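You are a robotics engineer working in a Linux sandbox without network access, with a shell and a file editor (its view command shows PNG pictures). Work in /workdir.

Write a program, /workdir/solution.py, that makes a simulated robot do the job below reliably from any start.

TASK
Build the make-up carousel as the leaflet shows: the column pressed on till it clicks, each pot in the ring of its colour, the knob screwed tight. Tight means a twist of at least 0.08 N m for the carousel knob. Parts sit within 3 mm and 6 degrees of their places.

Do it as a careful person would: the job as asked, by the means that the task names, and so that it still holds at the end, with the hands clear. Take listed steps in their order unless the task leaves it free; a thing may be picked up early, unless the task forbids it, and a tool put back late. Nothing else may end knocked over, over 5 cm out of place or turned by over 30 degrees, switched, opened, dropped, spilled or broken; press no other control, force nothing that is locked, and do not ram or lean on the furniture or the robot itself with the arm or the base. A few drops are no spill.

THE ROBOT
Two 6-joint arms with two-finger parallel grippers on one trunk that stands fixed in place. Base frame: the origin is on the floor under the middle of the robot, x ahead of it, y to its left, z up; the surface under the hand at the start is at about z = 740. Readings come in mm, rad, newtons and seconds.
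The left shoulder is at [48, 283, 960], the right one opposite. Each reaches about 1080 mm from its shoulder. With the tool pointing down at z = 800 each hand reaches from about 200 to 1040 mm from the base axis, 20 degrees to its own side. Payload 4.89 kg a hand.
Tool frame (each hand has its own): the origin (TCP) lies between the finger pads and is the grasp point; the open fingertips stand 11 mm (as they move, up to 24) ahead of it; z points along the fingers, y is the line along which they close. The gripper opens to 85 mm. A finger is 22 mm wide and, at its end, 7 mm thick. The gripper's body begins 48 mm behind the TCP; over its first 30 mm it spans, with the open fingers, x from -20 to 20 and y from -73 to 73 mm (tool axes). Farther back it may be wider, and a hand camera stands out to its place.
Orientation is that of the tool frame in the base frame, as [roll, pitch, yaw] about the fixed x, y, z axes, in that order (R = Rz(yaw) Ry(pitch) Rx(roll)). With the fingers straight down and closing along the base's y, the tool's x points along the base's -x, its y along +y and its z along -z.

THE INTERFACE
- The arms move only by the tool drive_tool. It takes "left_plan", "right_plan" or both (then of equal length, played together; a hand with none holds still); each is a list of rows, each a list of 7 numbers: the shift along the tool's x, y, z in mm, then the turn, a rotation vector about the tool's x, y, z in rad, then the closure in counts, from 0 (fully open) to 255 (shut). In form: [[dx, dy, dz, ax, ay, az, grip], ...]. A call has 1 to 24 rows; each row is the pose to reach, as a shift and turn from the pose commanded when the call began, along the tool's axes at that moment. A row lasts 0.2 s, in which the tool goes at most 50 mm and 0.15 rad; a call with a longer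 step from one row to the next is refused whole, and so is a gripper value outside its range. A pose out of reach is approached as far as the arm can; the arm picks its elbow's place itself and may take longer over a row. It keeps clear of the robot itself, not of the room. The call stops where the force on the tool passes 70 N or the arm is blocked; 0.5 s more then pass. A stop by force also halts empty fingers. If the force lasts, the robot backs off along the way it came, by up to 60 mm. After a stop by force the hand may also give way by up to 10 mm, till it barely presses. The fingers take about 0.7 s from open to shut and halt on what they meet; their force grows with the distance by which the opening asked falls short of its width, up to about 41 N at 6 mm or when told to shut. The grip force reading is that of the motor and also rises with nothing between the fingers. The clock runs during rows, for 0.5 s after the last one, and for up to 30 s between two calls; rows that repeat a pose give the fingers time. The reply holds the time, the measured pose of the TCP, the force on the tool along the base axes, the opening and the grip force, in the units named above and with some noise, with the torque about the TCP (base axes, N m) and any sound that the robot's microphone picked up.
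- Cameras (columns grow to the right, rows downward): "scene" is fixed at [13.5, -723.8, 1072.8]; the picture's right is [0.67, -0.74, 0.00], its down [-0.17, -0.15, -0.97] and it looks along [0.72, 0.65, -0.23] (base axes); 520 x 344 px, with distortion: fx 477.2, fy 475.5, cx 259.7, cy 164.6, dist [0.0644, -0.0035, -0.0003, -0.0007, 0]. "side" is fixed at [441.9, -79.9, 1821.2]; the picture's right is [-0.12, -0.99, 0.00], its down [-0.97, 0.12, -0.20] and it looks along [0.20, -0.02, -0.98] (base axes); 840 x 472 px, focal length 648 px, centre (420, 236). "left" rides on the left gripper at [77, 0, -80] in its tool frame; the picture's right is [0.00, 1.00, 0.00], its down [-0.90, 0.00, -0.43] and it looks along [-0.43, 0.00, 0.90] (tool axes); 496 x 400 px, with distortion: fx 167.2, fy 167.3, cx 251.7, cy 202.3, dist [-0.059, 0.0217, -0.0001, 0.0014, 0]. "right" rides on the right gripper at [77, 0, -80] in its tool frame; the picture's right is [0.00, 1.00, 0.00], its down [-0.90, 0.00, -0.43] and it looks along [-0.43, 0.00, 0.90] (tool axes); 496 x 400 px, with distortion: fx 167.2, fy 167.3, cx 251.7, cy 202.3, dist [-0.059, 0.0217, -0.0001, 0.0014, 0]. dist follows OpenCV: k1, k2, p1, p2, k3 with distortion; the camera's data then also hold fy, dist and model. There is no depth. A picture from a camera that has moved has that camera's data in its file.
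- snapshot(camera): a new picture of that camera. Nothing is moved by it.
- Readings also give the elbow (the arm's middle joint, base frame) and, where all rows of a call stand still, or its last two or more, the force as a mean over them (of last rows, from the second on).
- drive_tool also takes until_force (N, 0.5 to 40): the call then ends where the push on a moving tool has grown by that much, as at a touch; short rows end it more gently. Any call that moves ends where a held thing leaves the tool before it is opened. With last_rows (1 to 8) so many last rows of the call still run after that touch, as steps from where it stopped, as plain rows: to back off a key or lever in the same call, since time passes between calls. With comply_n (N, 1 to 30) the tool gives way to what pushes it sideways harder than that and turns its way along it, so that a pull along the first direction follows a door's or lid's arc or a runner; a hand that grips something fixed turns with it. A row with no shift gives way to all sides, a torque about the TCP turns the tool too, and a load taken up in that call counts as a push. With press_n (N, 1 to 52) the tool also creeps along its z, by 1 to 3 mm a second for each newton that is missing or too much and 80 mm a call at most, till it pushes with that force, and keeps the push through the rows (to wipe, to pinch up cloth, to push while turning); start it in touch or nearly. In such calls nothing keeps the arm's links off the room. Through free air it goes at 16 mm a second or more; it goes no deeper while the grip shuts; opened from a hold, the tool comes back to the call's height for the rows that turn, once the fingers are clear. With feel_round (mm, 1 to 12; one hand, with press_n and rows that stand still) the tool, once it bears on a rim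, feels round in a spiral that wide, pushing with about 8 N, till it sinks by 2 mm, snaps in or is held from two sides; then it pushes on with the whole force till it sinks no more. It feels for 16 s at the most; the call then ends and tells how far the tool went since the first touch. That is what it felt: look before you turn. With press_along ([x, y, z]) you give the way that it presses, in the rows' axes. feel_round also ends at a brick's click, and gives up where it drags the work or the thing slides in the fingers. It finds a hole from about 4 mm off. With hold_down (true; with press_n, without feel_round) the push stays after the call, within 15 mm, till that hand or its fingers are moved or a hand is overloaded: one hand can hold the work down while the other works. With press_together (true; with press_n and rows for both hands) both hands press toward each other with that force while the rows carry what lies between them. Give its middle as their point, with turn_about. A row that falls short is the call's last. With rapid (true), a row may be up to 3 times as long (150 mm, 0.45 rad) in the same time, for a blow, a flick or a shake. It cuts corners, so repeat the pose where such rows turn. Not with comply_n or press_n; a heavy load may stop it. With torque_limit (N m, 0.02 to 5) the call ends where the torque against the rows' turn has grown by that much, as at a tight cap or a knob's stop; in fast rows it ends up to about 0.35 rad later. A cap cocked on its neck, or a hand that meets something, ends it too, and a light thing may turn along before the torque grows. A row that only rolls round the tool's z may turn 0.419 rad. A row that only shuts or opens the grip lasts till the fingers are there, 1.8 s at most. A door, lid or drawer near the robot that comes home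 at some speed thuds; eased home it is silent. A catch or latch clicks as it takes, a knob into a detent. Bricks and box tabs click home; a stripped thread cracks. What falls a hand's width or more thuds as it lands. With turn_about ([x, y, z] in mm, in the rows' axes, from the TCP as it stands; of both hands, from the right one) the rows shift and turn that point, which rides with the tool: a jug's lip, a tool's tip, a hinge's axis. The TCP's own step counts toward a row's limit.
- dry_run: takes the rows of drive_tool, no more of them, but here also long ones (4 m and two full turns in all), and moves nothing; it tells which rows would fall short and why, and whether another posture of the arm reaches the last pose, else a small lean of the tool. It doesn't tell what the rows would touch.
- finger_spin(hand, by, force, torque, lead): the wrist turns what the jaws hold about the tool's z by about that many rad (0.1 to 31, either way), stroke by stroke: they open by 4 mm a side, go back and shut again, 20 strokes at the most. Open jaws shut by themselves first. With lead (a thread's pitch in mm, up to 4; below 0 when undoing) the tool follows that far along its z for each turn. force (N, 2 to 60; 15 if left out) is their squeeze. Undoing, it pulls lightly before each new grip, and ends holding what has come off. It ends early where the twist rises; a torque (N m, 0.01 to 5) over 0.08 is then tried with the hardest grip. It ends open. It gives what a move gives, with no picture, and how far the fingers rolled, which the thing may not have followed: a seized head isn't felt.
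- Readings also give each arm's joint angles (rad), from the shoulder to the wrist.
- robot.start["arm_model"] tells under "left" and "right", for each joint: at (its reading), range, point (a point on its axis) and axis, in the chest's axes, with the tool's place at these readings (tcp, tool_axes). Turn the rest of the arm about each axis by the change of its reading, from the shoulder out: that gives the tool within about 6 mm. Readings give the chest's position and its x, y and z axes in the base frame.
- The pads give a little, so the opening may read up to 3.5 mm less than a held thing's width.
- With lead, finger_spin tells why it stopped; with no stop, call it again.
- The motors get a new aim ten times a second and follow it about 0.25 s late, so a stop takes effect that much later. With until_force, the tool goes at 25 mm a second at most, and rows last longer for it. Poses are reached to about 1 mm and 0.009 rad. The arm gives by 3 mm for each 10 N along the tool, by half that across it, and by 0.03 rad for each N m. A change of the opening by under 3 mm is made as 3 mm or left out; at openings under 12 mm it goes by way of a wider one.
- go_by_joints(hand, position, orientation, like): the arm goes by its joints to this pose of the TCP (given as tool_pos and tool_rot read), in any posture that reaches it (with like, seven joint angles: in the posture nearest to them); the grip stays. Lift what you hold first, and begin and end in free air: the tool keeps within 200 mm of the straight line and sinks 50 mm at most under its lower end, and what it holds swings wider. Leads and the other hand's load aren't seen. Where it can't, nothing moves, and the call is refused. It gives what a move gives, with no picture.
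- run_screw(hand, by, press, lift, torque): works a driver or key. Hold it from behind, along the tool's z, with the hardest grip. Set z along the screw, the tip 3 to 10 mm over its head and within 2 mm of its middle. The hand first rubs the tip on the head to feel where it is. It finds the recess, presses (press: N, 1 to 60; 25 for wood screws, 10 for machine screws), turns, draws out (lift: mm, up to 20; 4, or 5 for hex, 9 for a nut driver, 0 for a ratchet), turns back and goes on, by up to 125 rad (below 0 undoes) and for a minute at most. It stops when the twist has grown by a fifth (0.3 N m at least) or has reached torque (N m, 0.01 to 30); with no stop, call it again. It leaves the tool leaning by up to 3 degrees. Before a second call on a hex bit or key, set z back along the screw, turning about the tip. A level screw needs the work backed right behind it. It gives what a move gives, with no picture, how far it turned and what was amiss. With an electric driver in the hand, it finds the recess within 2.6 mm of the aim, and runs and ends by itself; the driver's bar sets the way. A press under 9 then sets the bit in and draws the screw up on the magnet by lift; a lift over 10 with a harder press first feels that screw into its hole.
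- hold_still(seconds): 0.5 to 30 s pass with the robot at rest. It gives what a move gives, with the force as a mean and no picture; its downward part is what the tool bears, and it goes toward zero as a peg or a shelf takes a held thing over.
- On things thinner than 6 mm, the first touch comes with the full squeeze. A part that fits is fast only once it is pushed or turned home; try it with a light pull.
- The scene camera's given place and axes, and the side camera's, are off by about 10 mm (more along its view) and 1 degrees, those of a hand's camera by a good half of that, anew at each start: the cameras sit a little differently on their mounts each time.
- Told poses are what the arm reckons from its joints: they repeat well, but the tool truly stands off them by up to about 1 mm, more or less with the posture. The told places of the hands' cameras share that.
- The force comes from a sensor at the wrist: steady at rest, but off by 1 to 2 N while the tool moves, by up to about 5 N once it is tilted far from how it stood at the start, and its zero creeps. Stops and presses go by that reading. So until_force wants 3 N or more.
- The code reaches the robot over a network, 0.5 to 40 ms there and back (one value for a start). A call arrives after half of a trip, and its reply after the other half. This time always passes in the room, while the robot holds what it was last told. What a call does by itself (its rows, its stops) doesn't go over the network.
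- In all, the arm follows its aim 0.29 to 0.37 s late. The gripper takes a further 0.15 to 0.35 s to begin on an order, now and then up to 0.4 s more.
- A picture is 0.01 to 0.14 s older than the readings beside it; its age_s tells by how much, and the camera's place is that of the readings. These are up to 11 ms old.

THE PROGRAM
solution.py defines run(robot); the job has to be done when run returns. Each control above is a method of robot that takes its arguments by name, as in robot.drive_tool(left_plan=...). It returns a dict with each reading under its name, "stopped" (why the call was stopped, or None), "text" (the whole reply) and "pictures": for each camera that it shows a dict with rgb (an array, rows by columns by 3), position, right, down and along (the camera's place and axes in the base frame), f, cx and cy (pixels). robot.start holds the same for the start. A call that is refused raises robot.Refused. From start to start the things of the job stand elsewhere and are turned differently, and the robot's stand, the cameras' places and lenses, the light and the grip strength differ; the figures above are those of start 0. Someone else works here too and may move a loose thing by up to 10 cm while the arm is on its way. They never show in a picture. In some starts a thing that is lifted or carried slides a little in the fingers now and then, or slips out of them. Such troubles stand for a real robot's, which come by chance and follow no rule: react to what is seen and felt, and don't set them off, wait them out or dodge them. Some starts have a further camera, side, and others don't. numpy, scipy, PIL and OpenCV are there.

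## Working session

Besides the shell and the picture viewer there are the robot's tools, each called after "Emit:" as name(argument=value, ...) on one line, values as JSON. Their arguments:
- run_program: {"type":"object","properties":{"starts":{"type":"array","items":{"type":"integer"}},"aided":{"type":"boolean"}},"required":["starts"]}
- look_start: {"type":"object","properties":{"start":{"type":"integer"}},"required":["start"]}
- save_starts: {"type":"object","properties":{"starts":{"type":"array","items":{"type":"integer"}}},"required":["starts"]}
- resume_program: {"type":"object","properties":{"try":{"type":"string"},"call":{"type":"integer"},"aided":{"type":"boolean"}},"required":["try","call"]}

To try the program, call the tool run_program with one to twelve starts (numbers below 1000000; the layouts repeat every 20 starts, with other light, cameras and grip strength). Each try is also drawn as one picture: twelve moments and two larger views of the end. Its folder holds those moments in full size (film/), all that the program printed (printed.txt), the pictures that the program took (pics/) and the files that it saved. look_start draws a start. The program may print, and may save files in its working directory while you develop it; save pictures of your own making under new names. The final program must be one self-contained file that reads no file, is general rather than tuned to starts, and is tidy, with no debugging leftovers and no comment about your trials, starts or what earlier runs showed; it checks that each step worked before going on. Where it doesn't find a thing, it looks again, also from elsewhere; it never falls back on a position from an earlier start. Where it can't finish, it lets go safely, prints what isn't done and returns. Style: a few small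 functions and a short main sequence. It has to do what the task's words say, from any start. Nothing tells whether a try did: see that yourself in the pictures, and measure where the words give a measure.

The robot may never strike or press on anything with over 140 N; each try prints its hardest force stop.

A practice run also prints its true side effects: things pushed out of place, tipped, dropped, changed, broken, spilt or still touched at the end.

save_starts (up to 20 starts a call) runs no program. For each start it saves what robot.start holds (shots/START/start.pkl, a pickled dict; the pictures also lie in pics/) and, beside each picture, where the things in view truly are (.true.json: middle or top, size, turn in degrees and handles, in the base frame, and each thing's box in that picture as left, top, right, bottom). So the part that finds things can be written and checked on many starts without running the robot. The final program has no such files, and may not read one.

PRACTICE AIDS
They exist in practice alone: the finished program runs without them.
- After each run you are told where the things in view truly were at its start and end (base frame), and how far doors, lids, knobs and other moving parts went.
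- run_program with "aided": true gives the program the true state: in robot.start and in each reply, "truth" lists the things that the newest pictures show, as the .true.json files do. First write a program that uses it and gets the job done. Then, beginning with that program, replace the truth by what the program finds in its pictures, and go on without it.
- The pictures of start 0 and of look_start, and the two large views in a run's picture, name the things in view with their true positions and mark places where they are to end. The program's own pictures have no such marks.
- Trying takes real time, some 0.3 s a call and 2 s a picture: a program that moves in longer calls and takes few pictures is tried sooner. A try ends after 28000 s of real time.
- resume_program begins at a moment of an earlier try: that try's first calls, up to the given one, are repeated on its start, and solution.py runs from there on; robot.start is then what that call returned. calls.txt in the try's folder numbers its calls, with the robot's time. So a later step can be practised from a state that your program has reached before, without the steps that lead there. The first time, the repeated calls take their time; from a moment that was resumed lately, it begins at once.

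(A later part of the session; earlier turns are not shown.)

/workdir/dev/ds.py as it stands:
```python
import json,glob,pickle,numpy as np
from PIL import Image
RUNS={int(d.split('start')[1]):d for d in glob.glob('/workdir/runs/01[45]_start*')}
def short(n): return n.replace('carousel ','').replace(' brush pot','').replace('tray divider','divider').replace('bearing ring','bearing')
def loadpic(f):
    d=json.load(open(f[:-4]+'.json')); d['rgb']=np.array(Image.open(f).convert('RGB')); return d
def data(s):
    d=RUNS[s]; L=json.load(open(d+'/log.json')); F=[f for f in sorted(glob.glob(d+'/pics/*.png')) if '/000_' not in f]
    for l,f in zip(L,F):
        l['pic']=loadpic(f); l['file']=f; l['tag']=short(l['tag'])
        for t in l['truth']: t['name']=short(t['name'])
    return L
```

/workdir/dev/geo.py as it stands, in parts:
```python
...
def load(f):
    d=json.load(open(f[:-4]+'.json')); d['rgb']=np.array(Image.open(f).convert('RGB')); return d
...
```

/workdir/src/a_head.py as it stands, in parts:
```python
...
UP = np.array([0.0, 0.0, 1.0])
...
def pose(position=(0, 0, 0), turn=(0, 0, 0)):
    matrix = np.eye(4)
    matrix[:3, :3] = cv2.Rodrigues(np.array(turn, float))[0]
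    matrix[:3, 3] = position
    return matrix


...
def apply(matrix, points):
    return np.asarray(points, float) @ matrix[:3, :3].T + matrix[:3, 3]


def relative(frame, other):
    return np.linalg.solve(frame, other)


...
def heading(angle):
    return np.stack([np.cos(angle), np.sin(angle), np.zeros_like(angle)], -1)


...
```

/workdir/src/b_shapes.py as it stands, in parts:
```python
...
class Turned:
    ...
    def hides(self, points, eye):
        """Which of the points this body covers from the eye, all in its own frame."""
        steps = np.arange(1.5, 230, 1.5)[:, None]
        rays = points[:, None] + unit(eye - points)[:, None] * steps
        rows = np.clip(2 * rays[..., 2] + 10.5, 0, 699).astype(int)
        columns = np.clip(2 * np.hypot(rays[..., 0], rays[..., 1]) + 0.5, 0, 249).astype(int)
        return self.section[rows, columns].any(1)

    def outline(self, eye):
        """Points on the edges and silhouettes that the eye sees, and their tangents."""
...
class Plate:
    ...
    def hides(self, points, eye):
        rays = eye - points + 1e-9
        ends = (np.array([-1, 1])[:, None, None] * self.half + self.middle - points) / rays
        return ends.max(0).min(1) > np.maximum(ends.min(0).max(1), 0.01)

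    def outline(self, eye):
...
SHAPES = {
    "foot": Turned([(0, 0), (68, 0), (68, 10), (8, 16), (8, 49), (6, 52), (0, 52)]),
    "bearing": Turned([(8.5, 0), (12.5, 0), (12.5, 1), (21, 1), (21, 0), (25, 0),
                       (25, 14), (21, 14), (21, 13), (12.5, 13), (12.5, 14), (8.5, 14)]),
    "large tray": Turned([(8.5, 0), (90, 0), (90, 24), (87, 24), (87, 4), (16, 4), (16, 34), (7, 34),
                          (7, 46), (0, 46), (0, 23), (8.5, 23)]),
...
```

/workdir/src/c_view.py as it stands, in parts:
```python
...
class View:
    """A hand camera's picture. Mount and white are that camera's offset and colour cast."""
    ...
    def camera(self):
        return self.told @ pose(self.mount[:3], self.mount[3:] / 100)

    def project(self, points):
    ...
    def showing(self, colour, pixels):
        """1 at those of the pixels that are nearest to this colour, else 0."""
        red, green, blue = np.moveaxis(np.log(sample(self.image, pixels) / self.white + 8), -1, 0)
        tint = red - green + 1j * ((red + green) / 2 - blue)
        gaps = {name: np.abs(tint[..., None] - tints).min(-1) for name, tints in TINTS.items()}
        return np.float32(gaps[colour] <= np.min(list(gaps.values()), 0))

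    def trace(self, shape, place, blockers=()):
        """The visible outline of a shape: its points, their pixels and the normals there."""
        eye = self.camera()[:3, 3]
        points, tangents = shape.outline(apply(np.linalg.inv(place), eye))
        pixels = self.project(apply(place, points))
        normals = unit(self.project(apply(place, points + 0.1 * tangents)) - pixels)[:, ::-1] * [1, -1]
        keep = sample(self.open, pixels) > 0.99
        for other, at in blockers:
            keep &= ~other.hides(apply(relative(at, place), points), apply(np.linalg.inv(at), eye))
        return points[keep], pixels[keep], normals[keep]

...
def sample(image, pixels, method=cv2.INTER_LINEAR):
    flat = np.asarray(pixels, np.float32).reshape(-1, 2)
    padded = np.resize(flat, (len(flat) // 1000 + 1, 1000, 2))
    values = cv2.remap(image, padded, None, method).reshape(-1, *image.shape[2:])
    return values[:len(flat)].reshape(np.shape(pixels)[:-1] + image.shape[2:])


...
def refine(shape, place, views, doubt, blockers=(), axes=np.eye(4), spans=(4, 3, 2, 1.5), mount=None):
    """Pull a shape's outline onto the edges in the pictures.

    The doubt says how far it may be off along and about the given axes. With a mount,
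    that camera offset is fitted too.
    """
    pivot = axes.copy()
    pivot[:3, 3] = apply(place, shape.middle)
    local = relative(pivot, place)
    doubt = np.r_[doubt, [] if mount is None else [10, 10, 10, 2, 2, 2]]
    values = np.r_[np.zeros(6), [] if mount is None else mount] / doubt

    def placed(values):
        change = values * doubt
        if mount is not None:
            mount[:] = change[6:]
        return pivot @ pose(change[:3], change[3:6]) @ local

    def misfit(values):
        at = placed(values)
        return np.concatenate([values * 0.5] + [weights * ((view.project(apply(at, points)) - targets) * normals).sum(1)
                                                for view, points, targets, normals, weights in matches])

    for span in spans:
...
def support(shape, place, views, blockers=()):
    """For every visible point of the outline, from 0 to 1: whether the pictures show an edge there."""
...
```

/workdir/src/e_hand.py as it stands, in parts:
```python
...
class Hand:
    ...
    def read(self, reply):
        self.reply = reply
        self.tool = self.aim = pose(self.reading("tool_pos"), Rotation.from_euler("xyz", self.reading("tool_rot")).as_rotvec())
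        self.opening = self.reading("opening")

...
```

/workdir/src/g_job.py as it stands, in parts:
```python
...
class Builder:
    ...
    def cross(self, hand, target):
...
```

```bash
cd /workdir; cut -c1-230 runs/017_start0/printed.txt | head -90
```

```text
[  28   55.5] calibrated right [ 5.  -2.1 -0.7 -0.2 -0.   0.3] [645.1 -40.  747.7]
[  39   82.5] calibrated left [ -3.7   2.1 -10.3   0.9  -0.    0.2] [645.2 -39.3 747.6]
[  39   82.5] stock [675.3 -60.9] [('foot', array([645.4, -39.2])), ('bearing', array([517.3, -46.9])), ('large tray', array([754.3, 238.1])), ('divider', array([ 777.3, -131.9])), ('divider', array([783.3,  12.1])), ('divider', a
[  46  105.8] found foot at [644.5 -40.1 775.2] lean 0.0 ERR [-0.5 -1.1  1.2] truetilt 0 yaw 16.0 [0.81, 0.89, 0.8]
[  46  105.8] ==== fit bearing
[  52  114.9] sighted right foot at [644.9 -39.8 774.6] lean 0.0 ERR [-0.1 -0.8  0.6] truetilt 0 yaw 16.0 turn -0.9 [0.75, 0.93, 0.76]
[  58  124.2] found bearing at [516.8 -46.9 756.1] lean 0.0 ERR [-0.2 -0.9  1.1] truetilt 0 yaw -87.0 [0.65, 0.76, 0.67]
[  64  135.6] picked right bearing at [516.8 -46.9 756.5] lean 0.4 ERR [-0.2 -0.9  1.5] truetilt 0 yaw -87.0 open 50.1 steep 0 q6 0.344 F [0.5 0.2 0.4]
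[  66  138.7] hold change [-1.5 -0.2  0.7] [ 0.   0.3 -0. ] at [646.4 -40.  817.2] lean 0.2 ERR [ 0.4 -1.   1.2] truetilt 0 yaw -89.0 sup 0.59
[  68  142.0] lowered gap 31.7 goal [644.9 -39.8 764.6] off [0.3 0.3] F [ 2.  -0.6 -2.1]
[  69  150.0]    reply drive_tool ['the right tool went since the first touch: [1.2, -0.4, -0.3]', 'stopped in row 10 (right hand): it sank and bears again, or is held from two sides; the commanded pose is now the measured one']
[  69  150.0] pressed 10 {'feel_round': 4} [645.1 -39.8 789.9] [-0.2 -0.2  0.9]
[  79  163.2] sighted right foot at [645.  -40.  774.6] lean 0.0 ERR [-0.  -1.   0.6] truetilt 0 yaw 16.0 turn -0.9 [0.74, 0.89, 0.73]
[  79  163.2] fitted bearing at [645.  -40.  771.6] lean 0.0 ERR [-0.  -0.   0.6] truetilt 0 yaw -89.0 [0.58, 0.62, 0.59]
[  79  163.2] ==== fit large tray
[  87  180.2] sighted left foot at [645.9 -39.4 774.3] lean 0.0 ERR [ 0.9 -0.4  0.3] truetilt 0 yaw 16.0 turn -0.9 [0.72, 0.82, 0.69]
[  93  189.1] found large tray at [756.3 237.6 771.3] lean 0.7 ERR [ 0.3 -0.4  0.3] truetilt 0 yaw -94.0 [0.53, 0.69, 0.52]
[  99  199.8] picked left large tray at [757.1 237.5 770.8] lean 0.9 ERR [ 1.1 -0.5 -0.2] truetilt 0 yaw -94.0 open 31.9 steep 1 q6 -0.056 F [ 0.2 -1.1 -0.2]
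[ 101  203.7] hold change [-0.4 -0.5  0.4] [ 0.1  0.3 -0. ] at [646.5 -40.  832.6] lean 0.5 ERR [ 2.5 -0.  -0.4] truetilt 1 yaw -86.0 sup 0.66
[ 103  208.2] lowered gap -0.2 goal [645.9 -39.4 778.3] off [1.2 0.3] F [ 1.1 -0.6 -1.2]
[ 112  220.6] sighted left large tray at [646.3 -39.5 801.3] lean 0.4 ERR [ 1.3 -0.5  0.3] truetilt 0 yaw -85.0 turn 4.8 [0.53, 0.64, 0.59]
[ 112  220.6] fitted large tray at [646.3 -39.5 801.3] lean 0.4 ERR [ 1.3 -0.5  0.3] truetilt 0 yaw -85.0 [0.53, 0.64, 0.59]
[ 112  220.6] ==== fit divider
[ 120  238.2] sighted right large tray at [644.9 -40.2 801.5] lean 0.3 ERR [-0.1 -1.2  0.5] truetilt 0 yaw -85.0 turn 4.3 [0.66, 0.73, 0.74]
[ 126  247.1] found divider at [ 789.9 -133.4  771.1] lean 0.9 ERR [-0.1 -1.4  0.1] truetilt 0 yaw 0.0 [0.52, 0.86, 0.62]
[ 132  257.9] picked right divider at [ 790.  -133.5  771. ] lean 1.4 ERR [-0.  -1.5 -0. ] truetilt 0 yaw 0.0 open 3.9 steep 1 q6 0.213 F [0.8 1.  1. ]
[ 134  261.1] hold change [-1.1 -0.6 -0.1] [ 0.2 -0.5 -0.1] at [699.  -36.6 845.6] lean 0.3 ERR [ 1.  -0.6 -0.4] truetilt 0 yaw 4.0 sup 0.59
[ 136  266.3] lowered gap -1.1 goal [697.7 -36.2 782.3] off [0.4 0.4] F [0.9 0.  0.8]
[ 145  279.5] sighted right large tray at [644.7 -40.1 801.6] lean 0.4 ERR [ 0.7 -1.1  0.6] truetilt 0 yaw -85.0 turn 4.6 [0.64, 0.75, 0.74]
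[ 145  279.5] fitted divider at [697.6 -35.9 805.3] lean 0.4 ERR [ 1.6 -0.9  0.3] truetilt 0 yaw 4.0 [0.33, 0.57, 0.29]
[ 145  279.5] ==== fit divider
[ 151  288.6] found divider at [790.1  11.  771.1] lean 0.4 ERR [ 0.1 -1.   0.1] truetilt 0 yaw 0.0 [0.54, 0.65, 0.61]
[ 157  299.2] picked right divider at [790.2  10.8 772.1] lean 1.5 ERR [ 0.2 -1.2  1.1] truetilt 0 yaw 0.0 open 3.9 steep 2 q6 0.382 F [0.5 2.5 0.7]
[ 159  304.1] hold change [-1.2 -0.1  0.1] [ 0.1  0.2 -0.1] at [640.7  11.3 846. ] lean 0.6 ERR [ 0.7 -1.7  1. ] truetilt 1 yaw -85.0 sup 0.62
[ 161  309.1] lowered gap 0.9 goal [640.3  12.7 782.7] off [ 0.1 -0.5] F [ 1.3 -0.2  1.3]
[ 170  324.1] sighted right large tray at [644.9 -39.5 801.8] lean 0.4 ERR [-0.1 -0.5  0.8] truetilt 0 yaw -85.0 turn 4.6 [0.67, 0.75, 0.75]
[ 170  324.1] fitted divider at [640.7  13.3 805.9] lean 0.4 ERR [ 0.7 -0.7  0.9] truetilt 0 yaw -85.0 [0.4, 0.25, 0.55]
[ 170  324.1] ==== fit divider
[ 182  343.1] found divider at [792.2 -84.5 772.1] lean 1.5 ERR [ 2.2 -0.5  1.1] truetilt 0 yaw 0.0 [0.57, 0.85, 0.5]
[ 188  353.6] picked right divider at [789.8 -84.7 771.5] lean 0.9 ERR [-0.2 -0.7  0.5] truetilt 0 yaw 0.0 open 3.9 steep 1 q6 0.262 F [ 0.6 -0.2  0.4]
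[ 190  357.3] hold change [-0.2 -0.7  0.1] [ 0.  -0.2 -0.1] at [592.1 -44.8 846.1] lean 0.2 ERR [ 0.1 -0.8  1.1] truetilt 1 yaw 4.0 sup 0.64
[ 192  362.2] lowered gap -0.1 goal [591.9 -43.7 783.1] off [ 0.4 -0. ] F [ 0.8 -0.1  1.1]
[ 201  375.4] sighted right large tray at [644.9 -39.6 801.5] lean 0.4 ERR [-0.1 -0.6  0.5] truetilt 0 yaw -85.0 turn 4.6 [0.66, 0.77, 0.77]
[ 201  375.4] fitted divider at [592.1 -43.8 805.8] lean 0.4 ERR [ 0.1 -0.8  0.8] truetilt 0 yaw 4.0 [0.39, 0.33, 0.52]
[ 201  375.4] ==== fit divider
[ 213  394.3] found divider at [776.1 -36.4 771.9] lean 1.5 ERR [-13.9  -0.4   0.9] truetilt 0 yaw 0.0 [0.44, 0.69, 0.38]
[ 219  405.0] picked right divider at [779.  -36.9 771.8] lean 0.3 ERR [-11.   -0.9   0.8] truetilt 0 yaw 0.0 open 3.9 steep 0 q6 0.326 F [0.8 0.4 1.1]
[ 221  409.8] hold change [0.3 0.1 0.2] [0.1 0.  2. ] at [649.7 -92.1 845.3] lean 0.3 ERR [-0.3 10.9  1.3] truetilt 0 yaw -85.0 sup 0.37
[ 223  413.9] lowered gap 15.5 goal [649.  -92.4 782.4] off [ 0.5 -0.4] F [0.7 0.8 1.9]
[ 224  431.1]    reply drive_tool ['the right tool went since the first touch: [-0.3, -4.4, -3.1]']
[ 224  431.1] pressed 10 {'feel_round': 4} [649.6 -97.4 846.9] [1.4 3.2 7.7]
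Trying again: the divider doesn't go into its place.
[ 227  437.0] hold change [-0.7 -0.6 -0.1] [-0.   0.2 -0.1] at [448.   52.9 788.2] lean 0.4 ERR [-11.   -1.1   0.2] truetilt 2 yaw 2.0 sup 0.30
[ 229  441.1] lowered gap 1.3 goal [447.3  54.1 740. ] off [0.  0.2] F [0.7 0.4 0.7]
[ 231  443.7] ==== fit divider
[ 239  461.1] sighted left large tray at [646.8 -38.9 801.5] lean 0.5 ERR [1.8 0.1 0.5] truetilt 0 yaw -86.0 turn 3.6 [0.54, 0.69, 0.6]
[ 245  470.4] found divider at [457.5  54.5 762.9] lean 0.7 ERR [ 0.5 -0.5 -0.1] truetilt 1 yaw 2.0 [0.57, 0.83, 0.56]
[ 251  481.0] picked left divider at [457.9  54.5 762.8] lean 1.1 ERR [ 0.9 -0.5 -0.2] truetilt 1 yaw 2.0 open 3.9 steep 1 q6 0.543 F [ 0.2 -0.5  1.2]
[ 253  485.9] hold change [0.2 0.3 0.3] [-0.7 -0.  -0.2] at [649.7 -92.2 845.5] lean 0.4 ERR [ 0.7 -0.2 -0.5] truetilt 0 yaw -86.0 sup 0.53
[ 255  491.1] lowered gap -0.9 goal [649.9 -91.8 782.4] off [-0.5  0.2] F [0.4 0.  1.7]
[ 264  505.9] sighted left large tray at [647.  -39.  801.4] lean 0.6 ERR [ 2.  -0.   0.4] truetilt 0 yaw -86.0 turn 4.3 [0.52, 0.69, 0.61]
[ 264  505.9] fitted divider at [651.  -91.9 805.2] lean 0.6 ERR [2.  0.1 0.2] truetilt 0 yaw -86.0 [0.23, 0.33, 0.47]
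[ 264  505.9] ==== fit column
[ 270  514.9] found column at [561.  164.5 817.4] lean 0.2 ERR [ 1.  -0.5  0.4] truetilt 0 yaw -90.0 [0.56, 0.52, 0.67]
[ 276  528.0] picked left column at [561.4 164.5 815.8] lean 0.7 ERR [ 1.4 -0.5 -1.2] truetilt 0 yaw -90.0 open 14.0 steep 1 q6 0.106 F [ 0.4 -0.2  0.2]
[ 278  531.7] hold change [-2.6 -0.4  1.5] [-0.2  1.   0. ] at [649.7 -39.9 906.9] lean 1.5 ERR [ 4.7  0.1 -3.1] truetilt 0 yaw -85.0 sup 0.62
[ 280  535.9] lowered gap -1.6 goal [647.1 -39.1 812.4] off [0.2 0.1] F [0.7 0.  0.5]
[ 281  538.5] pressed 20 {} [646.  -39.  913.3] [-1.3  1.5 19.6]
[ 282  541.2]    reply drive_tool ['heard: snap']
[ 282  541.2] pressed 30 {} [646.7 -38.6 912.2] [ 0.7  2.9 30.7]
Trying again: the left hand was stopped on its way.
[ 284  544.6] ==== fit column
[ 292  562.6] sighted right large tray at [644.5 -40.  801.7] lean 0.4 ERR [-0.5 -1.   0.7] truetilt 0 yaw -86.0 turn 46.1 [0.58, 0.69, 0.57]
[ 298  571.9] found column at [644.3 -39.7 819.9] lean 179.8 ERR [ -0.7  -0.7 -61.1] truetilt 0 yaw -85.0 [0.45, 0.48, 0.44]
Trying again: there is no room to grip the column.
[ 298  571.9] ==== fit column
[ 304  589.5] found column at [645.3 -40.1 817.8] lean 179.2 ERR [  0.3  -0.1 -63.2] truetilt 0 yaw -86.0 [0.45, 0.42, 0.29]
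Trying again: there is no room to grip the column.
[ 304  589.5] ==== fit column
[ 310  604.4] found column at [645.  -40.4 818.9] lean 179.8 ERR [ -0.   -0.4 -62.1] truetilt 0 yaw -89.0 [0.42, 0.43, 0.37]
Trying again: there is no room to grip the column.
[ 310  604.4] ==== fit column
[ 316  619.8] found column at [645.1 -40.5 818.3] lean 179.7 ERR [  0.1  -0.5 -62.7] truetilt 0 yaw -92.0 [0.43, 0.42, 0.38]
Not finished: there is no room to grip the column. Not fitted: column, small tray, yellow, purple, teal, knob
[ 318  633.4] END real 853 s
```

View /workdir/runs/017_start0/film.png

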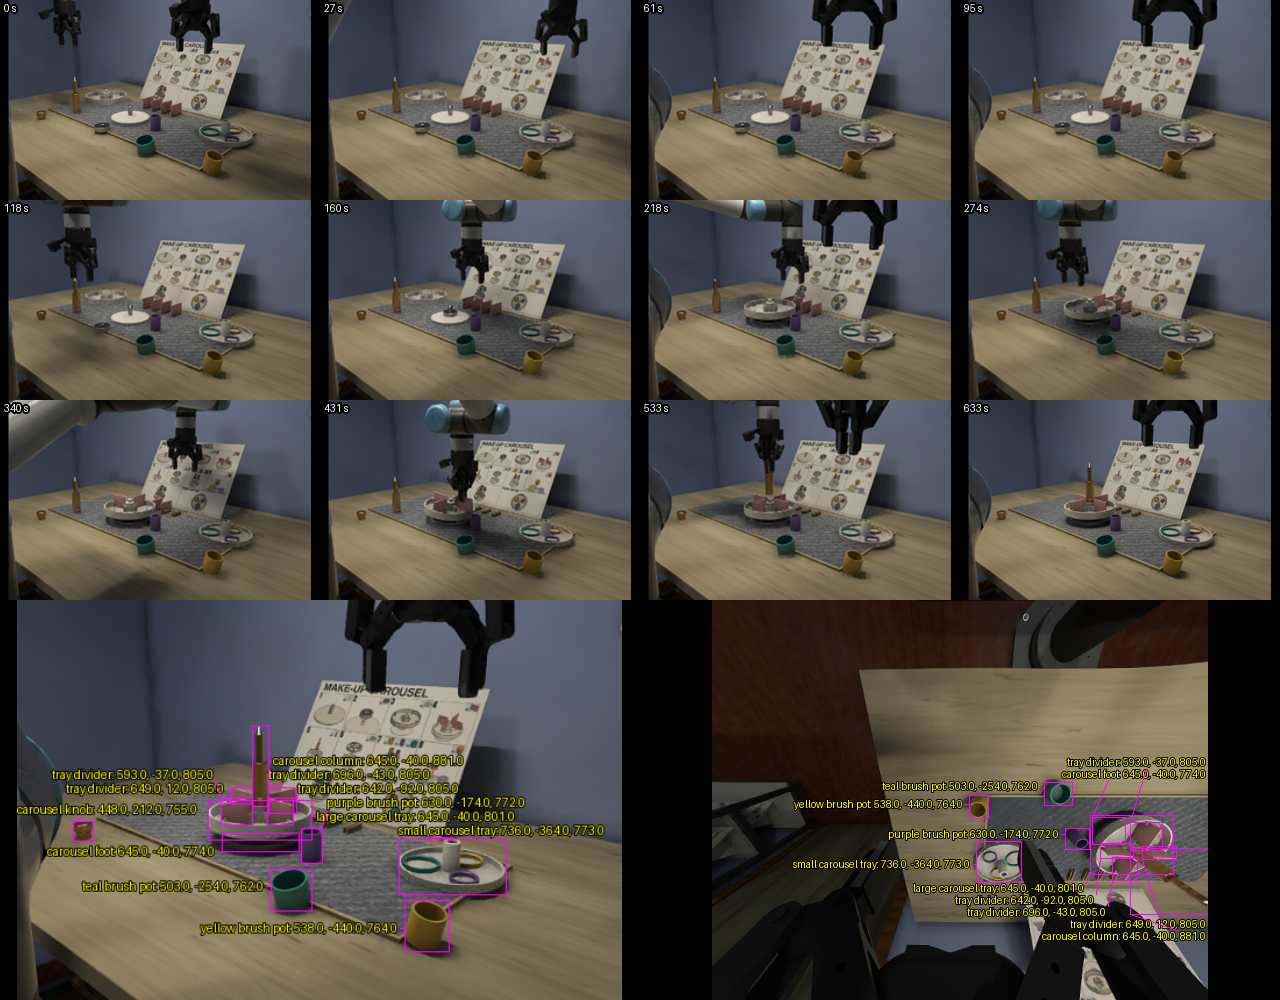

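```bash
cd /workdir; sed -n 3p runs/017_start0/printed.txt; ls runs/017_start0 ; ls runs/017_start0/pics | wc -l; cat > dev/rec.py <<'E'
exec(open('/workdir/dev/lab.py').read())
def record(run):
    d=glob.glob(f'/workdir/runs/{run}*')[0]; L=pickle.load(open(d+'/pics.pkl','rb')); out={}
    F=[f for f in sorted(glob.glob(d+'/pics/*.png'),key=lambda f:int(f.split('/')[-1].split('_')[0])) if '/000_' not in f]
    for l,f in zip(L,F):
        l['file']=f
        for t in l['truth']: t['name']=short(t['name'])
        out[l['call']]=l
    return out
def V(l): return View(loadpic(l['file']),l['mount'],l['white'],l['tool'],l['opening'])
def tr(l,kind): return [t for t in l['truth'] if t['name']==kind]
E
cat > /tmp/a.py <<'E'
exec(open('/workdir/dev/rec.py').read())
R=record('017')
print([(c,tr(l,'large tray')[0]['yaw']) for c,l in R.items() if tr(l,'large tray')])
import os
t=[(c,round(os.path.getmtime(l['file'])-os.path.getmtime(R[min(R)]['file']))) for c,l in R.items()]; print(t)
E
python3 /tmp/a.py; nproc; uptime
```

```text
[  39   82.5] stock [675.3 -60.9] [('foot', array([645.4, -39.2])), ('bearing', array([517.3, -46.9])), ('large tray', array([754.3, 238.1])), ('divider', array([ 777.3, -131.9])), ('divider', array([783.3,  12.1])), ('divider', array([ 813.3, -134.9])), ('divider', array([780.3, -83.9])), ('column', array([558.3, 165.1])), ('small tray', array([ 733.3, -361.9])), ('yellow', array([ 537.3, -440.9])), ('purple', array([ 630.3, -176.9])), ('teal', array([ 504.3, -254.9])), ('knob', array([447.3, 207.1]))]
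calls.txt
film
film.png
pics
pics.pkl
printed.txt
solution.py
234
[(3, -94.0), (5, -94.0), (7, -94.0), (9, -94.0), (12, -94.0), (14, -94.0), (16, -94.0), (18, -94.0), (20, -94.0), (22, -94.0), (24, -94.0), (26, -94.0), (28, -94.0), (31, -94.0), (33, -94.0), (35, -94.0), (37, -94.0), (39, -94.0), (42, -94.0), (44, -94.0), (46, -94.0), (48, -94.0), (50, -94.0), (52, -94.0), (54, -94.0), (56, -94.0), (58, -94.0), (61, -94.0), (66, -94.0), (75, -94.0), (77, -94.0), (79, -94.0), (83, -94.0), (85, -94.0), (87, -94.0), (89, -94.0), (91, -94.0), (93, -94.0), (96, -94.0), (101, -86.0), (108, -85.0), (110, -85.0), (112, -85.0), (116, -85.0), (118, -85.0), (120, -85.0), (122, -85.0), (124, -85.0), (126, -85.0), (129, -85.0), (134, -85.0), (141, -85.0), (143, -85.0), (145, -85.0), (147, -85.0), (149, -85.0), (151, -85.0), (154, -85.0), (159, -85.0), (166, -85.0), (168, -85.0), (170, -85.0), (172, -85.0), (174, -85.0), (176, -85.0), (178, -85.0), (180, -85.0), (182, -85.0), (185, -85.0), (190, -85.0), (197, -85.0), (199, -85.0), (201, -85.0), (203, -85.0), (205, -85.0), (207, -85.0), (209, -85.0), (211, -85.0), (213, -85.0), (216, -85.0), (221, -85.0), (227, -86.0), (235, -86.0), (237, -86.0), (239, -86.0), (241, -86.0), (243, -86.0), (245, -86.0), (248, -86.0), (253, -86.0), (260, -86.0), (262, -86.0), (264, -86.0), (266, -86.0), (268, -86.0), (270, -86.0), (273, -86.0), (278, -86.0), (288, -86.0), (290, -86.0), (292, -86.0), (294, -86.0), (296, -86.0), (298, -86.0), (300, -86.0), (302, -87.0), (304, -88.0), (306, -88.0), (308, -89.0), (310, -90.0), (312, -90.0), (314, -92.0), (316, -94.0)]
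[(3, 0), (5, 0), (7, 0), (9, 0), (12, 0), (14, 0), (16, 0), (18, 0), (20, 0), (22, 0), (24, 0), (26, 0), (28, 0), (31, 0), (33, 0), (35, 0), (37, 0), (39, 0), (42, 0), (44, 0), (46, 0), (48, 0), (50, 0), (52, 0), (54, 0), (56, 0), (58, 0), (61, 0), (66, 0), (75, 0), (77, 0), (79, 0), (83, 0), (85, 0), (87, 0), (89, 0), (91, 0), (93, 0), (96, 0), (101, 0), (108, 0), (110, 0), (112, 0), (116, 0), (118, 0), (120, 0), (122, 0), (124, 0), (126, 0), (129, 0), (134, 0), (141, 0), (143, 0), (145, 0), (147, 0), (149, 0), (151, 0), (154, 0), (159, 0), (166, 0), (168, 0), (170, 0), (172, 0), (174, 0), (176, 0), (178, 0), (180, 0), (182, 0), (185, 0), (190, 0), (197, 0), (199, 0), (201, 0), (203, 0), (205, 0), (207, 0), (209, 0), (211, 0), (213, 0), (216, 0), (221, 0), (227, 0), (235, 0), (237, 0), (239, 0), (241, 0), (243, 0), (245, 0), (248, 0), (253, 0), (260, 0), (262, 0), (264, 0), (266, 0), (268, 0), (270, 0), (273, 0), (278, 0), (288, 0), (290, 0), (292, 0), (294, 0), (296, 0), (298, 0), (300, 0), (302, 0), (304, 0), (306, 0), (308, 0), (310, 0), (312, 0), (314, 0), (316, 0)]
2
 21:52:46 up 12:22,  0 users,  load average: 0.02, 0.02, 0.00
```

```bash
cd /workdir; python3 - <<'E'
p='src/c_view.py'; s=open(p).read()
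s=s.replace('''    doubt = np.r_[doubt, [] if mount is None else [10, 10, 10, 2, 2, 2]]
    values = np.r_[np.zeros(6), [] if mount is None else mount] / doubt

    def placed(values):
        change = values * doubt
''','''    doubt = np.r_[doubt, [] if mount is None else [10, 10, 10, 2, 2, 2]]
    free = np.diag(doubt)[doubt > 0]
    values = np.zeros(len(free))

    def placed(values):
        change = values @ free
''')
s=s.replace('''    def trace(self, shape, place, blockers=()):''','''    def sees(self, points, blockers=()):
        """Which of the points are in the picture, and hidden neither by the gripper nor by a (shape, pose)."""
        visible = sample(self.open, self.project(points)) > 0.99
        for shape, place in blockers:
            inverse = np.linalg.inv(place)
            visible[visible] = ~shape.hides(apply(inverse, points[visible]), apply(inverse, self.camera()[:3, 3]))
        return visible

    def trace(self, shape, place, blockers=()):''')
s=s.replace('''        eye = self.camera()[:3, 3]
        points, tangents = shape.outline(apply(np.linalg.inv(place), eye))
''','''        points, tangents = shape.outline(apply(np.linalg.inv(place), self.camera()[:3, 3]))
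''')
s=s.replace('''        keep = sample(self.open, pixels) > 0.99
        for other, at in blockers:
            keep &= ~other.hides(apply(relative(at, place), points), apply(np.linalg.inv(at), eye))
''','''        keep = self.sees(apply(place, points), blockers)
''')
open(p,'w').write(s)
E
cat > /tmp/a.py <<'E'
exec(open('/workdir/dev/rec.py').read())
R=record('017')
def slot_angle2(tray, views, blockers, w):
    angles = np.radians(np.arange(0, 90, 0.25))
    out = heading(angles[:, None] + np.arange(4) * np.pi / 2)[:, :, None]
    gaps, edges = out * np.r_[20:29:2, 78:85][:, None] + 24 * UP, out * np.r_[30:85:5][:, None] + 50 * UP
    score = 0
    for view in views:
        pixels = view.project(apply(tray, [gaps + side * np.cross(UP, out) for side in (-4.5, 0, 4.5)]))
        left, gap, right = np.log(sample(view.image, pixels).sum(-1) + 30)
        score += ((np.minimum(left, right) - gap).clip(-0.2, 0.2) * view.sees(apply(tray,gaps),blockers)).sum((1, 2))
        score += w*sum((view.showing('pink',view.project(apply(tray,edges+side*np.cross(UP,out))))*view.sees(apply(tray,edges),blockers)).sum((1,2)) for side in (-1.5,1.5))
    return angles[score.argmax()]
for cs in ([108,110,112],[116,118,120],[134],[141,143,145],[159],[166,168,170],[190],[197,199,201],[221],[235,237,239],[253],[260,262,264],[278],[288,290,292],[312,314,316]):
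    vs=[V(R[c]) for c in cs]; l=R[cs[-1]]; t=tr(l,'large tray')[0]; P=pose((*t['centre'][:2],778))
    bl=[(SHAPES[l['load']],l['tool']@l['held'])] if l['load'] else []
    P=refine(SHAPES['large tray'],P,vs,(3,3,0,0,0,0),bl)
    t0=time.time()
    print(cs,l['hand'],P[:2,3],t['centre'],t['yaw']%90,[round(float(np.degrees(slot_angle2(P,vs,bl,w))),1) for w in (0,0.03,0.1)],round(support(SHAPES['large tray'],P,vs,bl).mean(),2),round(time.time()-t0,2))
E
python3 /tmp/a.py
```

```text
[108, 110, 112] left [646.3  -39.47] [645.0, -39.0, 801.0] 5.0 [4.8, 4.8, 4.8] 0.58 0.24
[116, 118, 120] right [644.89 -40.15] [645.0, -39.0, 801.0] 5.0 [4.2, 4.2, 4.2] 0.68 0.21
[134] right [644.47 -40.14] [645.0, -39.0, 801.0] 5.0 [4.0, 4.0, 4.0] 0.71 0.1
[141, 143, 145] right [644.69 -40.09] [644.0, -39.0, 801.0] 5.0 [4.5, 4.5, 4.5] 0.65 0.24
[159] right [644.69 -40.71] [644.0, -39.0, 801.0] 5.0 [4.8, 4.8, 4.8] 0.79 0.09
[166, 168, 170] right [644.93 -39.54] [645.0, -39.0, 801.0] 5.0 [4.8, 4.8, 4.8] 0.64 0.29
[190] right [645.11 -39.52] [645.0, -39.0, 801.0] 5.0 [4.5, 4.5, 4.5] 0.73 0.1
[197, 199, 201] right [644.91 -39.54] [645.0, -39.0, 801.0] 5.0 [4.5, 4.5, 4.5] 0.67 0.22
[221] right [644.66 -39.38] [645.0, -39.0, 801.0] 5.0 [4.2, 4.2, 4.2] 0.68 0.09
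[235, 237, 239] left [646.72 -38.92] [645.0, -39.0, 801.0] 4.0 [4.2, 4.0, 3.7] 0.56 0.22
[253] left [645.53 -39.91] [645.0, -39.0, 801.0] 4.0 [87.5, 4.0, 3.7] 0.64 0.1
[260, 262, 264] left [646.97 -38.99] [645.0, -39.0, 801.0] 4.0 [4.2, 4.2, 4.2] 0.55 0.25
[278] left [645.88 -39.03] [645.0, -39.0, 801.0] 4.0 [5.0, 5.0, 4.5] 0.63 1.0
[288, 290, 292] right [644.54 -39.77] [645.0, -39.0, 801.0] 4.0 [10.5, 4.0, 4.0] 0.61 0.2
[312, 314, 316] right [644.89 -40.44] [645.0, -40.0, 801.0] 86.0 [5.2, 85.0, 89.2] 0.61 0.26
```

```bash
cd /workdir; cat > /tmp/a.py <<'E'
exec(open('/workdir/dev/rec.py').read())
R=record('017')
F=SHAPES['foot']
def ev(h,mount):
    out=[]
    for c,l in R.items():
        if l['hand']!=h or c<80: continue
        l['mount']=mount; v=V(l)
        if l['load'] in('column','large tray','divider') and c not in (221,227):
            P=l['tool']@l['held']; Q=refine(SHAPES[l['load']],P,[v],(1,.3,1,0,.02,0),axes=l['tool'],spans=(3,2,1.5))
            out.append(('held',c,relative(l['tool'],Q)[:3,3]-l['held'][:3,3]))
        t=tr(l,'large tray')
        if t and c in (108,110,112,235,237,239,116,118,120,141,143,145):
            Q=refine(SHAPES['large tray'],pose((645,-39.4,778)),[v],(3,3,0,0,0,0)); out.append((c,Q[:2,3]-(645,-39.4)))
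    for o in out: print('    ',*o)
for h,cal,extra in (('left',[31,33,35,37,39],[83,85,87]),('right',[20,22,24,26,28],[42,44,46])):
    for use in (cal,cal+extra):
        m=R[cal[-1]+44 if h=='left' else 42]['mount'].copy()
        for c in use: R[c]['mount']=m
        vs=[V(R[c]) for c in use]; m[:]=0
        P=refine(F,pose((645,-39,748)),vs,(20,20,5,.05,.05,0),spans=(14,12,8,5,3,2,1.5),mount=m)
        print(h,len(use),m,P[:3,3],np.degrees(P[:2,2])); ev(h,m)
E
sed -i 's/    values = np.zeros(len(free))/    values = (np.r_[np.zeros(6), [] if mount is None else mount] \/ doubt.clip(1e-9))[doubt > 0]/' src/c_view.py; python3 /tmp/a.py
```

```text
left 5 [ -3.59   2.13 -10.39   0.9   -0.1    0.21] [645.23 -39.34 747.61] [0.26 0.42]
     held 101 [-0.29 -0.47  0.32]
     108 [ 1.04 -0.13]
     110 [ 1.16 -0.  ]
     112 [ 1.55 -0.04]
     235 [1.62 0.81]
     237 [1.73 0.41]
     239 [1.79 0.32]
     held 253 [-0.08  0.23  0.31]
     held 278 [-1.37 -0.29  1.23]
left 8 [ -3.59  -1.82 -10.68  -0.44  -0.12   0.33] [645.25 -39.4  747.42] [-0.05 -0.12]
     held 101 [ 1.52 -0.53  0.62]
     108 [-0.19 -0.32]
     110 [-0.25  0.06]
     112 [0.11 0.15]
     235 [0.36 0.59]
     237 [0.33 0.53]
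     239 [0.29 0.52]
     held 253 [-0.77  0.33  0.1 ]
     held 278 [ 0.4  -0.38 -0.07]
right 5 [ 4.95 -2.01 -0.73 -0.2  -0.02  0.33] [645.1  -40.02 747.74] [0.05 0.03]
     116 [-0.19 -1.12]
     118 [-0.32 -0.72]
     120 [ 0.18 -0.48]
     held 134 [-1.38 -0.76 -0.04]
     141 [-0.27 -1.34]
     143 [-0.44 -0.61]
     145 [-0.18 -0.29]
     held 159 [-1.12 -0.17  0.09]
     held 190 [-0.34 -0.83  0.07]
right 8 [ 5.65 -2.79 -0.23 -0.44 -0.24  0.13] [645.02 -40.05 747.73] [0.11 0.21]
     116 [-0.28 -0.74]
     118 [-0.54 -0.59]
     120 [ 0.01 -0.54]
     held 134 [-1.06 -0.31  0.06]
     141 [-0.35 -0.96]
     143 [-0.7  -0.49]
     145 [-0.37 -0.3 ]
     held 159 [-0.85  0.23  0.31]
     held 190 [-0.12 -0.4   0.33]
```

```bash
cd /workdir; wc -l src/*.py dev/dbg.py; cat dev/build.sh; cat src/a_head.py src/b_shapes.py
```

```text
   79 src/a_head.py
  145 src/b_shapes.py
  163 src/c_view.py
  136 src/d_find.py
  149 src/e_hand.py
  128 src/f_table.py
  411 src/g_job.py
   66 dev/dbg.py
 1277 total
#!/bin/bash
cd /workdir; cat src/[a-z]_*.py > solution.py
if [ "$1" != final ]; then cat dev/dbg.py >> solution.py; fi
python3 -c "import ast;ast.parse(open('solution.py').read())" && python3 -m pyflakes solution.py 2>/dev/null | head; wc -l solution.py
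"""Build the make-up carousel with two arms, guided by the hand cameras and by touch.

Lengths are in mm, angles in rad, forces in N. A pose is a 4 x 4 matrix in the base frame.
A part's own frame has its origin in the middle of its underside and z along its axis.
"""
import itertools

import cv2
import numpy as np
from scipy.optimize import least_squares
from scipy.spatial.transform import Rotation

TABLE = 740.0
FELT = TABLE + 8
UP = np.array([0.0, 0.0, 1.0])


class Trouble(Exception):
    """A step that cannot be finished."""


# ---------------------------------------------------------------- poses

def pose(position=(0, 0, 0), turn=(0, 0, 0)):
    matrix = np.eye(4)
    matrix[:3, :3] = cv2.Rodrigues(np.array(turn, float))[0]
    matrix[:3, 3] = position
    return matrix


def frame(position, axes):
    return pose(position, Rotation.from_matrix(np.transpose(axes)).as_rotvec())


def apply(matrix, points):
    return np.asarray(points, float) @ matrix[:3, :3].T + matrix[:3, 3]


def relative(frame, other):
    return np.linalg.solve(frame, other)


def turn_of(matrix):
    return Rotation.from_matrix(matrix[:3, :3]).as_rotvec()


def step_of(matrix):
    """A pose as six numbers: its shift and its rotation vector."""
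    return np.r_[matrix[:3, 3], turn_of(matrix)]


def between(first, second, share):
    return first @ pose(*np.split(share * step_of(relative(first, second)), 2))


def shifted(matrix, shift):
    return pose(shift) @ matrix


def downward(position, yaw=0.0, tilt=0.0):
    """Tool pose with the fingers down; a negative tilt brings the camera lower."""
    return pose(position, yaw * UP) @ pose(turn=(0, np.pi + tilt, 0))


def lean_of(matrix):
    return np.arccos(np.clip(matrix[2, 2], -1, 1))


def heading(angle):
    return np.stack([np.cos(angle), np.sin(angle), np.zeros_like(angle)], -1)


def unit(vectors):
    return vectors / (np.linalg.norm(vectors, axis=-1, keepdims=True) + 1e-9)


def apart(a, b):
    return np.linalg.norm((np.asarray(a)[..., :2] - np.asarray(b)[..., :2]), axis=-1)


# ---------------------------------------------------------------- shapes of the parts

class Turned:
    """A round body, given by closed (radius, height) profiles that run anticlockwise."""

    def __init__(self, *profiles):
        self.profiles = [np.array(profile, float) for profile in profiles]
        self.radius, self.height = np.vstack(self.profiles).max(0)
        self.middle = self.height / 2 * UP
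        self.spacing = max(2.0, self.radius / 16)
        self.section = np.zeros((700, 250), np.uint8)
        for profile in self.profiles:
            corners = np.round(2 * profile + [0, 10]).astype(np.int32)
            cv2.fillPoly(self.section, [corners], 1)
        self.section = cv2.erode(self.section, np.ones((3, 3), np.uint8))
        self.cloud = np.vstack([circle(radius, height) for profile in self.profiles
                                for corner, after in zip(profile, np.roll(profile, -1, 0))
                                for radius, height in np.linspace(corner, after, int(apart(corner, after) / 3) + 2)])

    def hides(self, points, eye):
        """Which of the points this body covers from the eye, all in its own frame."""
        steps = np.arange(1.5, 230, 1.5)[:, None]
        rays = points[:, None] + unit(eye - points)[:, None] * steps
        rows = np.clip(2 * rays[..., 2] + 10.5, 0, 699).astype(int)
        columns = np.clip(2 * np.hypot(rays[..., 0], rays[..., 1]) + 0.5, 0, 249).astype(int)
        return self.section[rows, columns].any(1)

    def outline(self, eye):
        """Points on the edges and silhouettes that the eye sees, and their tangents."""
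        points, tangents = [], []
        for profile in self.profiles:
            for before, corner, after in zip(np.roll(profile, 1, 0), profile, np.roll(profile, -1, 0)):
                for piece in (self.rim(before, corner, after, eye), self.flank(corner, after, eye)):
                    points.append(piece[0])
                    tangents.append(piece[1])
        points, tangents = np.vstack(points), np.vstack(tangents)
        seen = ~self.hides(points, eye)
        return points[seen], tangents[seen]

    def rim(self, before, corner, after, eye):
        count = int(2 * np.pi * corner[0] / self.spacing)
        out = heading(np.arange(count) * 2 * np.pi / max(count, 1))
        points = corner[0] * out + corner[1] * UP
        sides = unit(np.array([corner - before, after - corner]))
        faced = [((dz * out - dr * UP) * (eye - points)).sum(1) > 0 for dr, dz in sides]
        sharp = sides[0] @ sides[1] < 0.5
        keep = (faced[0] | faced[1] if sharp else faced[0] ^ faced[1]) & (np.linalg.det(sides) > 0)
        return points[keep], np.cross(UP, out[keep])

    def flank(self, corner, after, eye):
        dr, dz = after - corner
        cosine = (corner[0] + dr / dz * (eye[2] - corner[1])) / np.hypot(*eye[:2]) if dz > 0 else 1
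        if abs(cosine) >= 1:
            return np.zeros((2, 0, 3))
        out = heading(np.arctan2(eye[1], eye[0]) + np.arccos(cosine) * np.array([-1, 1]))
        along = dr * out + dz * UP
        seen = np.linalg.norm(np.cross(along[0], unit(eye)))
        count = int(seen / self.spacing + 0.5)
        shares = (np.arange(count)[:, None, None] + 0.5) / max(count, 1)
        points = corner[0] * out + corner[1] * UP + shares * along
        return points.reshape(-1, 3), np.tile(unit(along), (count, 1))


class Plate:
    """A flat part that stands on edge, with its length along x."""

    def __init__(self, length, thickness, height):
        self.half = np.array([length, thickness, height]) / 2
        self.radius, self.height, self.middle = length / 2, height, height / 2 * UP
        self.cloud = self.middle + list(itertools.product(*(np.linspace(-h, h, int(h) + 1) for h in self.half)))

    def hides(self, points, eye):
        rays = eye - points + 1e-9
        ends = (np.array([-1, 1])[:, None, None] * self.half + self.middle - points) / rays
        return ends.max(0).min(1) > np.maximum(ends.min(0).max(1), 0.01)

    def outline(self, eye):
        points, tangents = [], []
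        for axis, a, b in itertools.product(range(3), (-1, 1), (-1, 1)):
            normals, along = np.roll([0, a, b], axis), np.eye(3)[axis]
            centre = self.middle + normals * self.half
            if (normals * (eye - centre)).max() > 0:
                seen = np.linalg.norm(np.cross(along * self.half, unit(eye - centre)))
                shares = np.linspace(-0.9, 0.9, max(2, int(seen)))
                points += [centre + share * along * self.half for share in shares]
                tangents += [along] * len(shares)
        return np.array(points), np.array(tangents)


def circle(radius, height):
    return radius * heading(np.linspace(0, 2 * np.pi, int(2 * radius) + 2)) + height * UP


def cup(radius, height, wall=3):
    return [(0, 0), (radius - 2, 0), (radius, 2), (radius, height), (radius - wall, height),
            (radius - wall, wall), (0, wall)]


SHAPES = {
    "foot": Turned([(0, 0), (68, 0), (68, 10), (8, 16), (8, 49), (6, 52), (0, 52)]),
    "bearing": Turned([(8.5, 0), (12.5, 0), (12.5, 1), (21, 1), (21, 0), (25, 0),
                       (25, 14), (21, 14), (21, 13), (12.5, 13), (12.5, 14), (8.5, 14)]),
    "large tray": Turned([(8.5, 0), (90, 0), (90, 24), (87, 24), (87, 4), (16, 4), (16, 34), (7, 34),
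                          (7, 46), (0, 46), (0, 23), (8.5, 23)]),
    "divider": Plate(62, 4, 46),
    "column": Turned([(7, 0), (14, 0), (14, 74), (7, 74), (7, 124), (4, 124), (4, 138), (0, 138), (0, 13), (7, 13)]),
    "small tray": Turned([(7.5, 0), (78, 0), (78, 14), (75, 14), (75, 4), (13, 4), (13, 50), (7.5, 50)]),
    "yellow": Turned(cup(21, 40)),
    "purple": Turned(cup(17, 48)),
    "teal": Turned(cup(25, 34)),
    "knob": Turned([(4.5, 0), (12, 0), (12, 14), (16, 17), (16, 25), (15, 28.5), (12, 30.3), (0, 31), (0, 14), (4.5, 14)]),
}
POTS = ("yellow", "purple", "teal")
RINGS = {pot: Turned(np.add([(0.5, 0), (4, 0), (4, 7), (0.5, 7)], (SHAPES[pot].radius, 0))) for pot in POTS}
COLOURS = {"divider": "pink", "column": "copper", "knob": "copper", **{pot: pot for pot in POTS}}
TINTS = {  # log ratios: red over green, and (as the imaginary part) yellow over blue
    "white": [0], "felt": [-0.06 - 0.11j], "wood": [0.07 + 0.2j, 0.1 + 0.32j, 0.11 + 0.45j],
    "copper": [0.2 + 0.42j, 0.29 + 0.65j], "pink": [0.22 + 0.15j, 0.32 + 0.2j],
    "yellow": [0.15 + 0.65j, 0.2 + 1j], "purple": [0.12 - 0.22j, 0.25 - 0.4j], "teal": [-0.3 - 0.12j, -0.6 - 0.3j],
}



def fingertip(opening):
    """How far the fingertips stand ahead of the TCP at this opening."""
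    return np.sqrt(57.15 ** 2 - (opening / 2 - 5.5) ** 2) - 32.6


def gripper_blocks(opening):
    """The corners of convex blocks that enclose the fingers, their links and the palm."""
    gap, tip = opening / 2, fingertip(opening)
    finger = [(11, gap, tip), (11, gap + 8, tip), (12, gap, tip - 38), (13, gap + 16, tip - 38)]
    links = finger[2:] + [(20, gap + 22, tip - 42), (20, gap, tip - 44), (20, 8, -70), (20, gap + 30, -55), (20, 73, -78)]
    palm = [(18, 0, -50), (18, 45, -50), (34, 0, -78), (34, 45, -78)]
    return [np.vstack([np.multiply(block, (face, side, 1)) for face in (-1, 1)])
            for block in (finger, links, palm) for side in (-1, 1)]


def hand_cloud(opening):
    """Points all over the gripper, its camera and the wrist, in the tool frame."""
    camera = np.array(list(itertools.product((45, 102), (-25, 25), (-68, -125))))
    chords = [np.linspace(a, b, 5) for block in gripper_blocks(opening) + [camera]
              for a, b in itertools.combinations(block, 2)]
    return np.vstack(chords + [circle(42, -85)[::4], circle(50, -130)[::4], circle(62, -180)[::4]])
```

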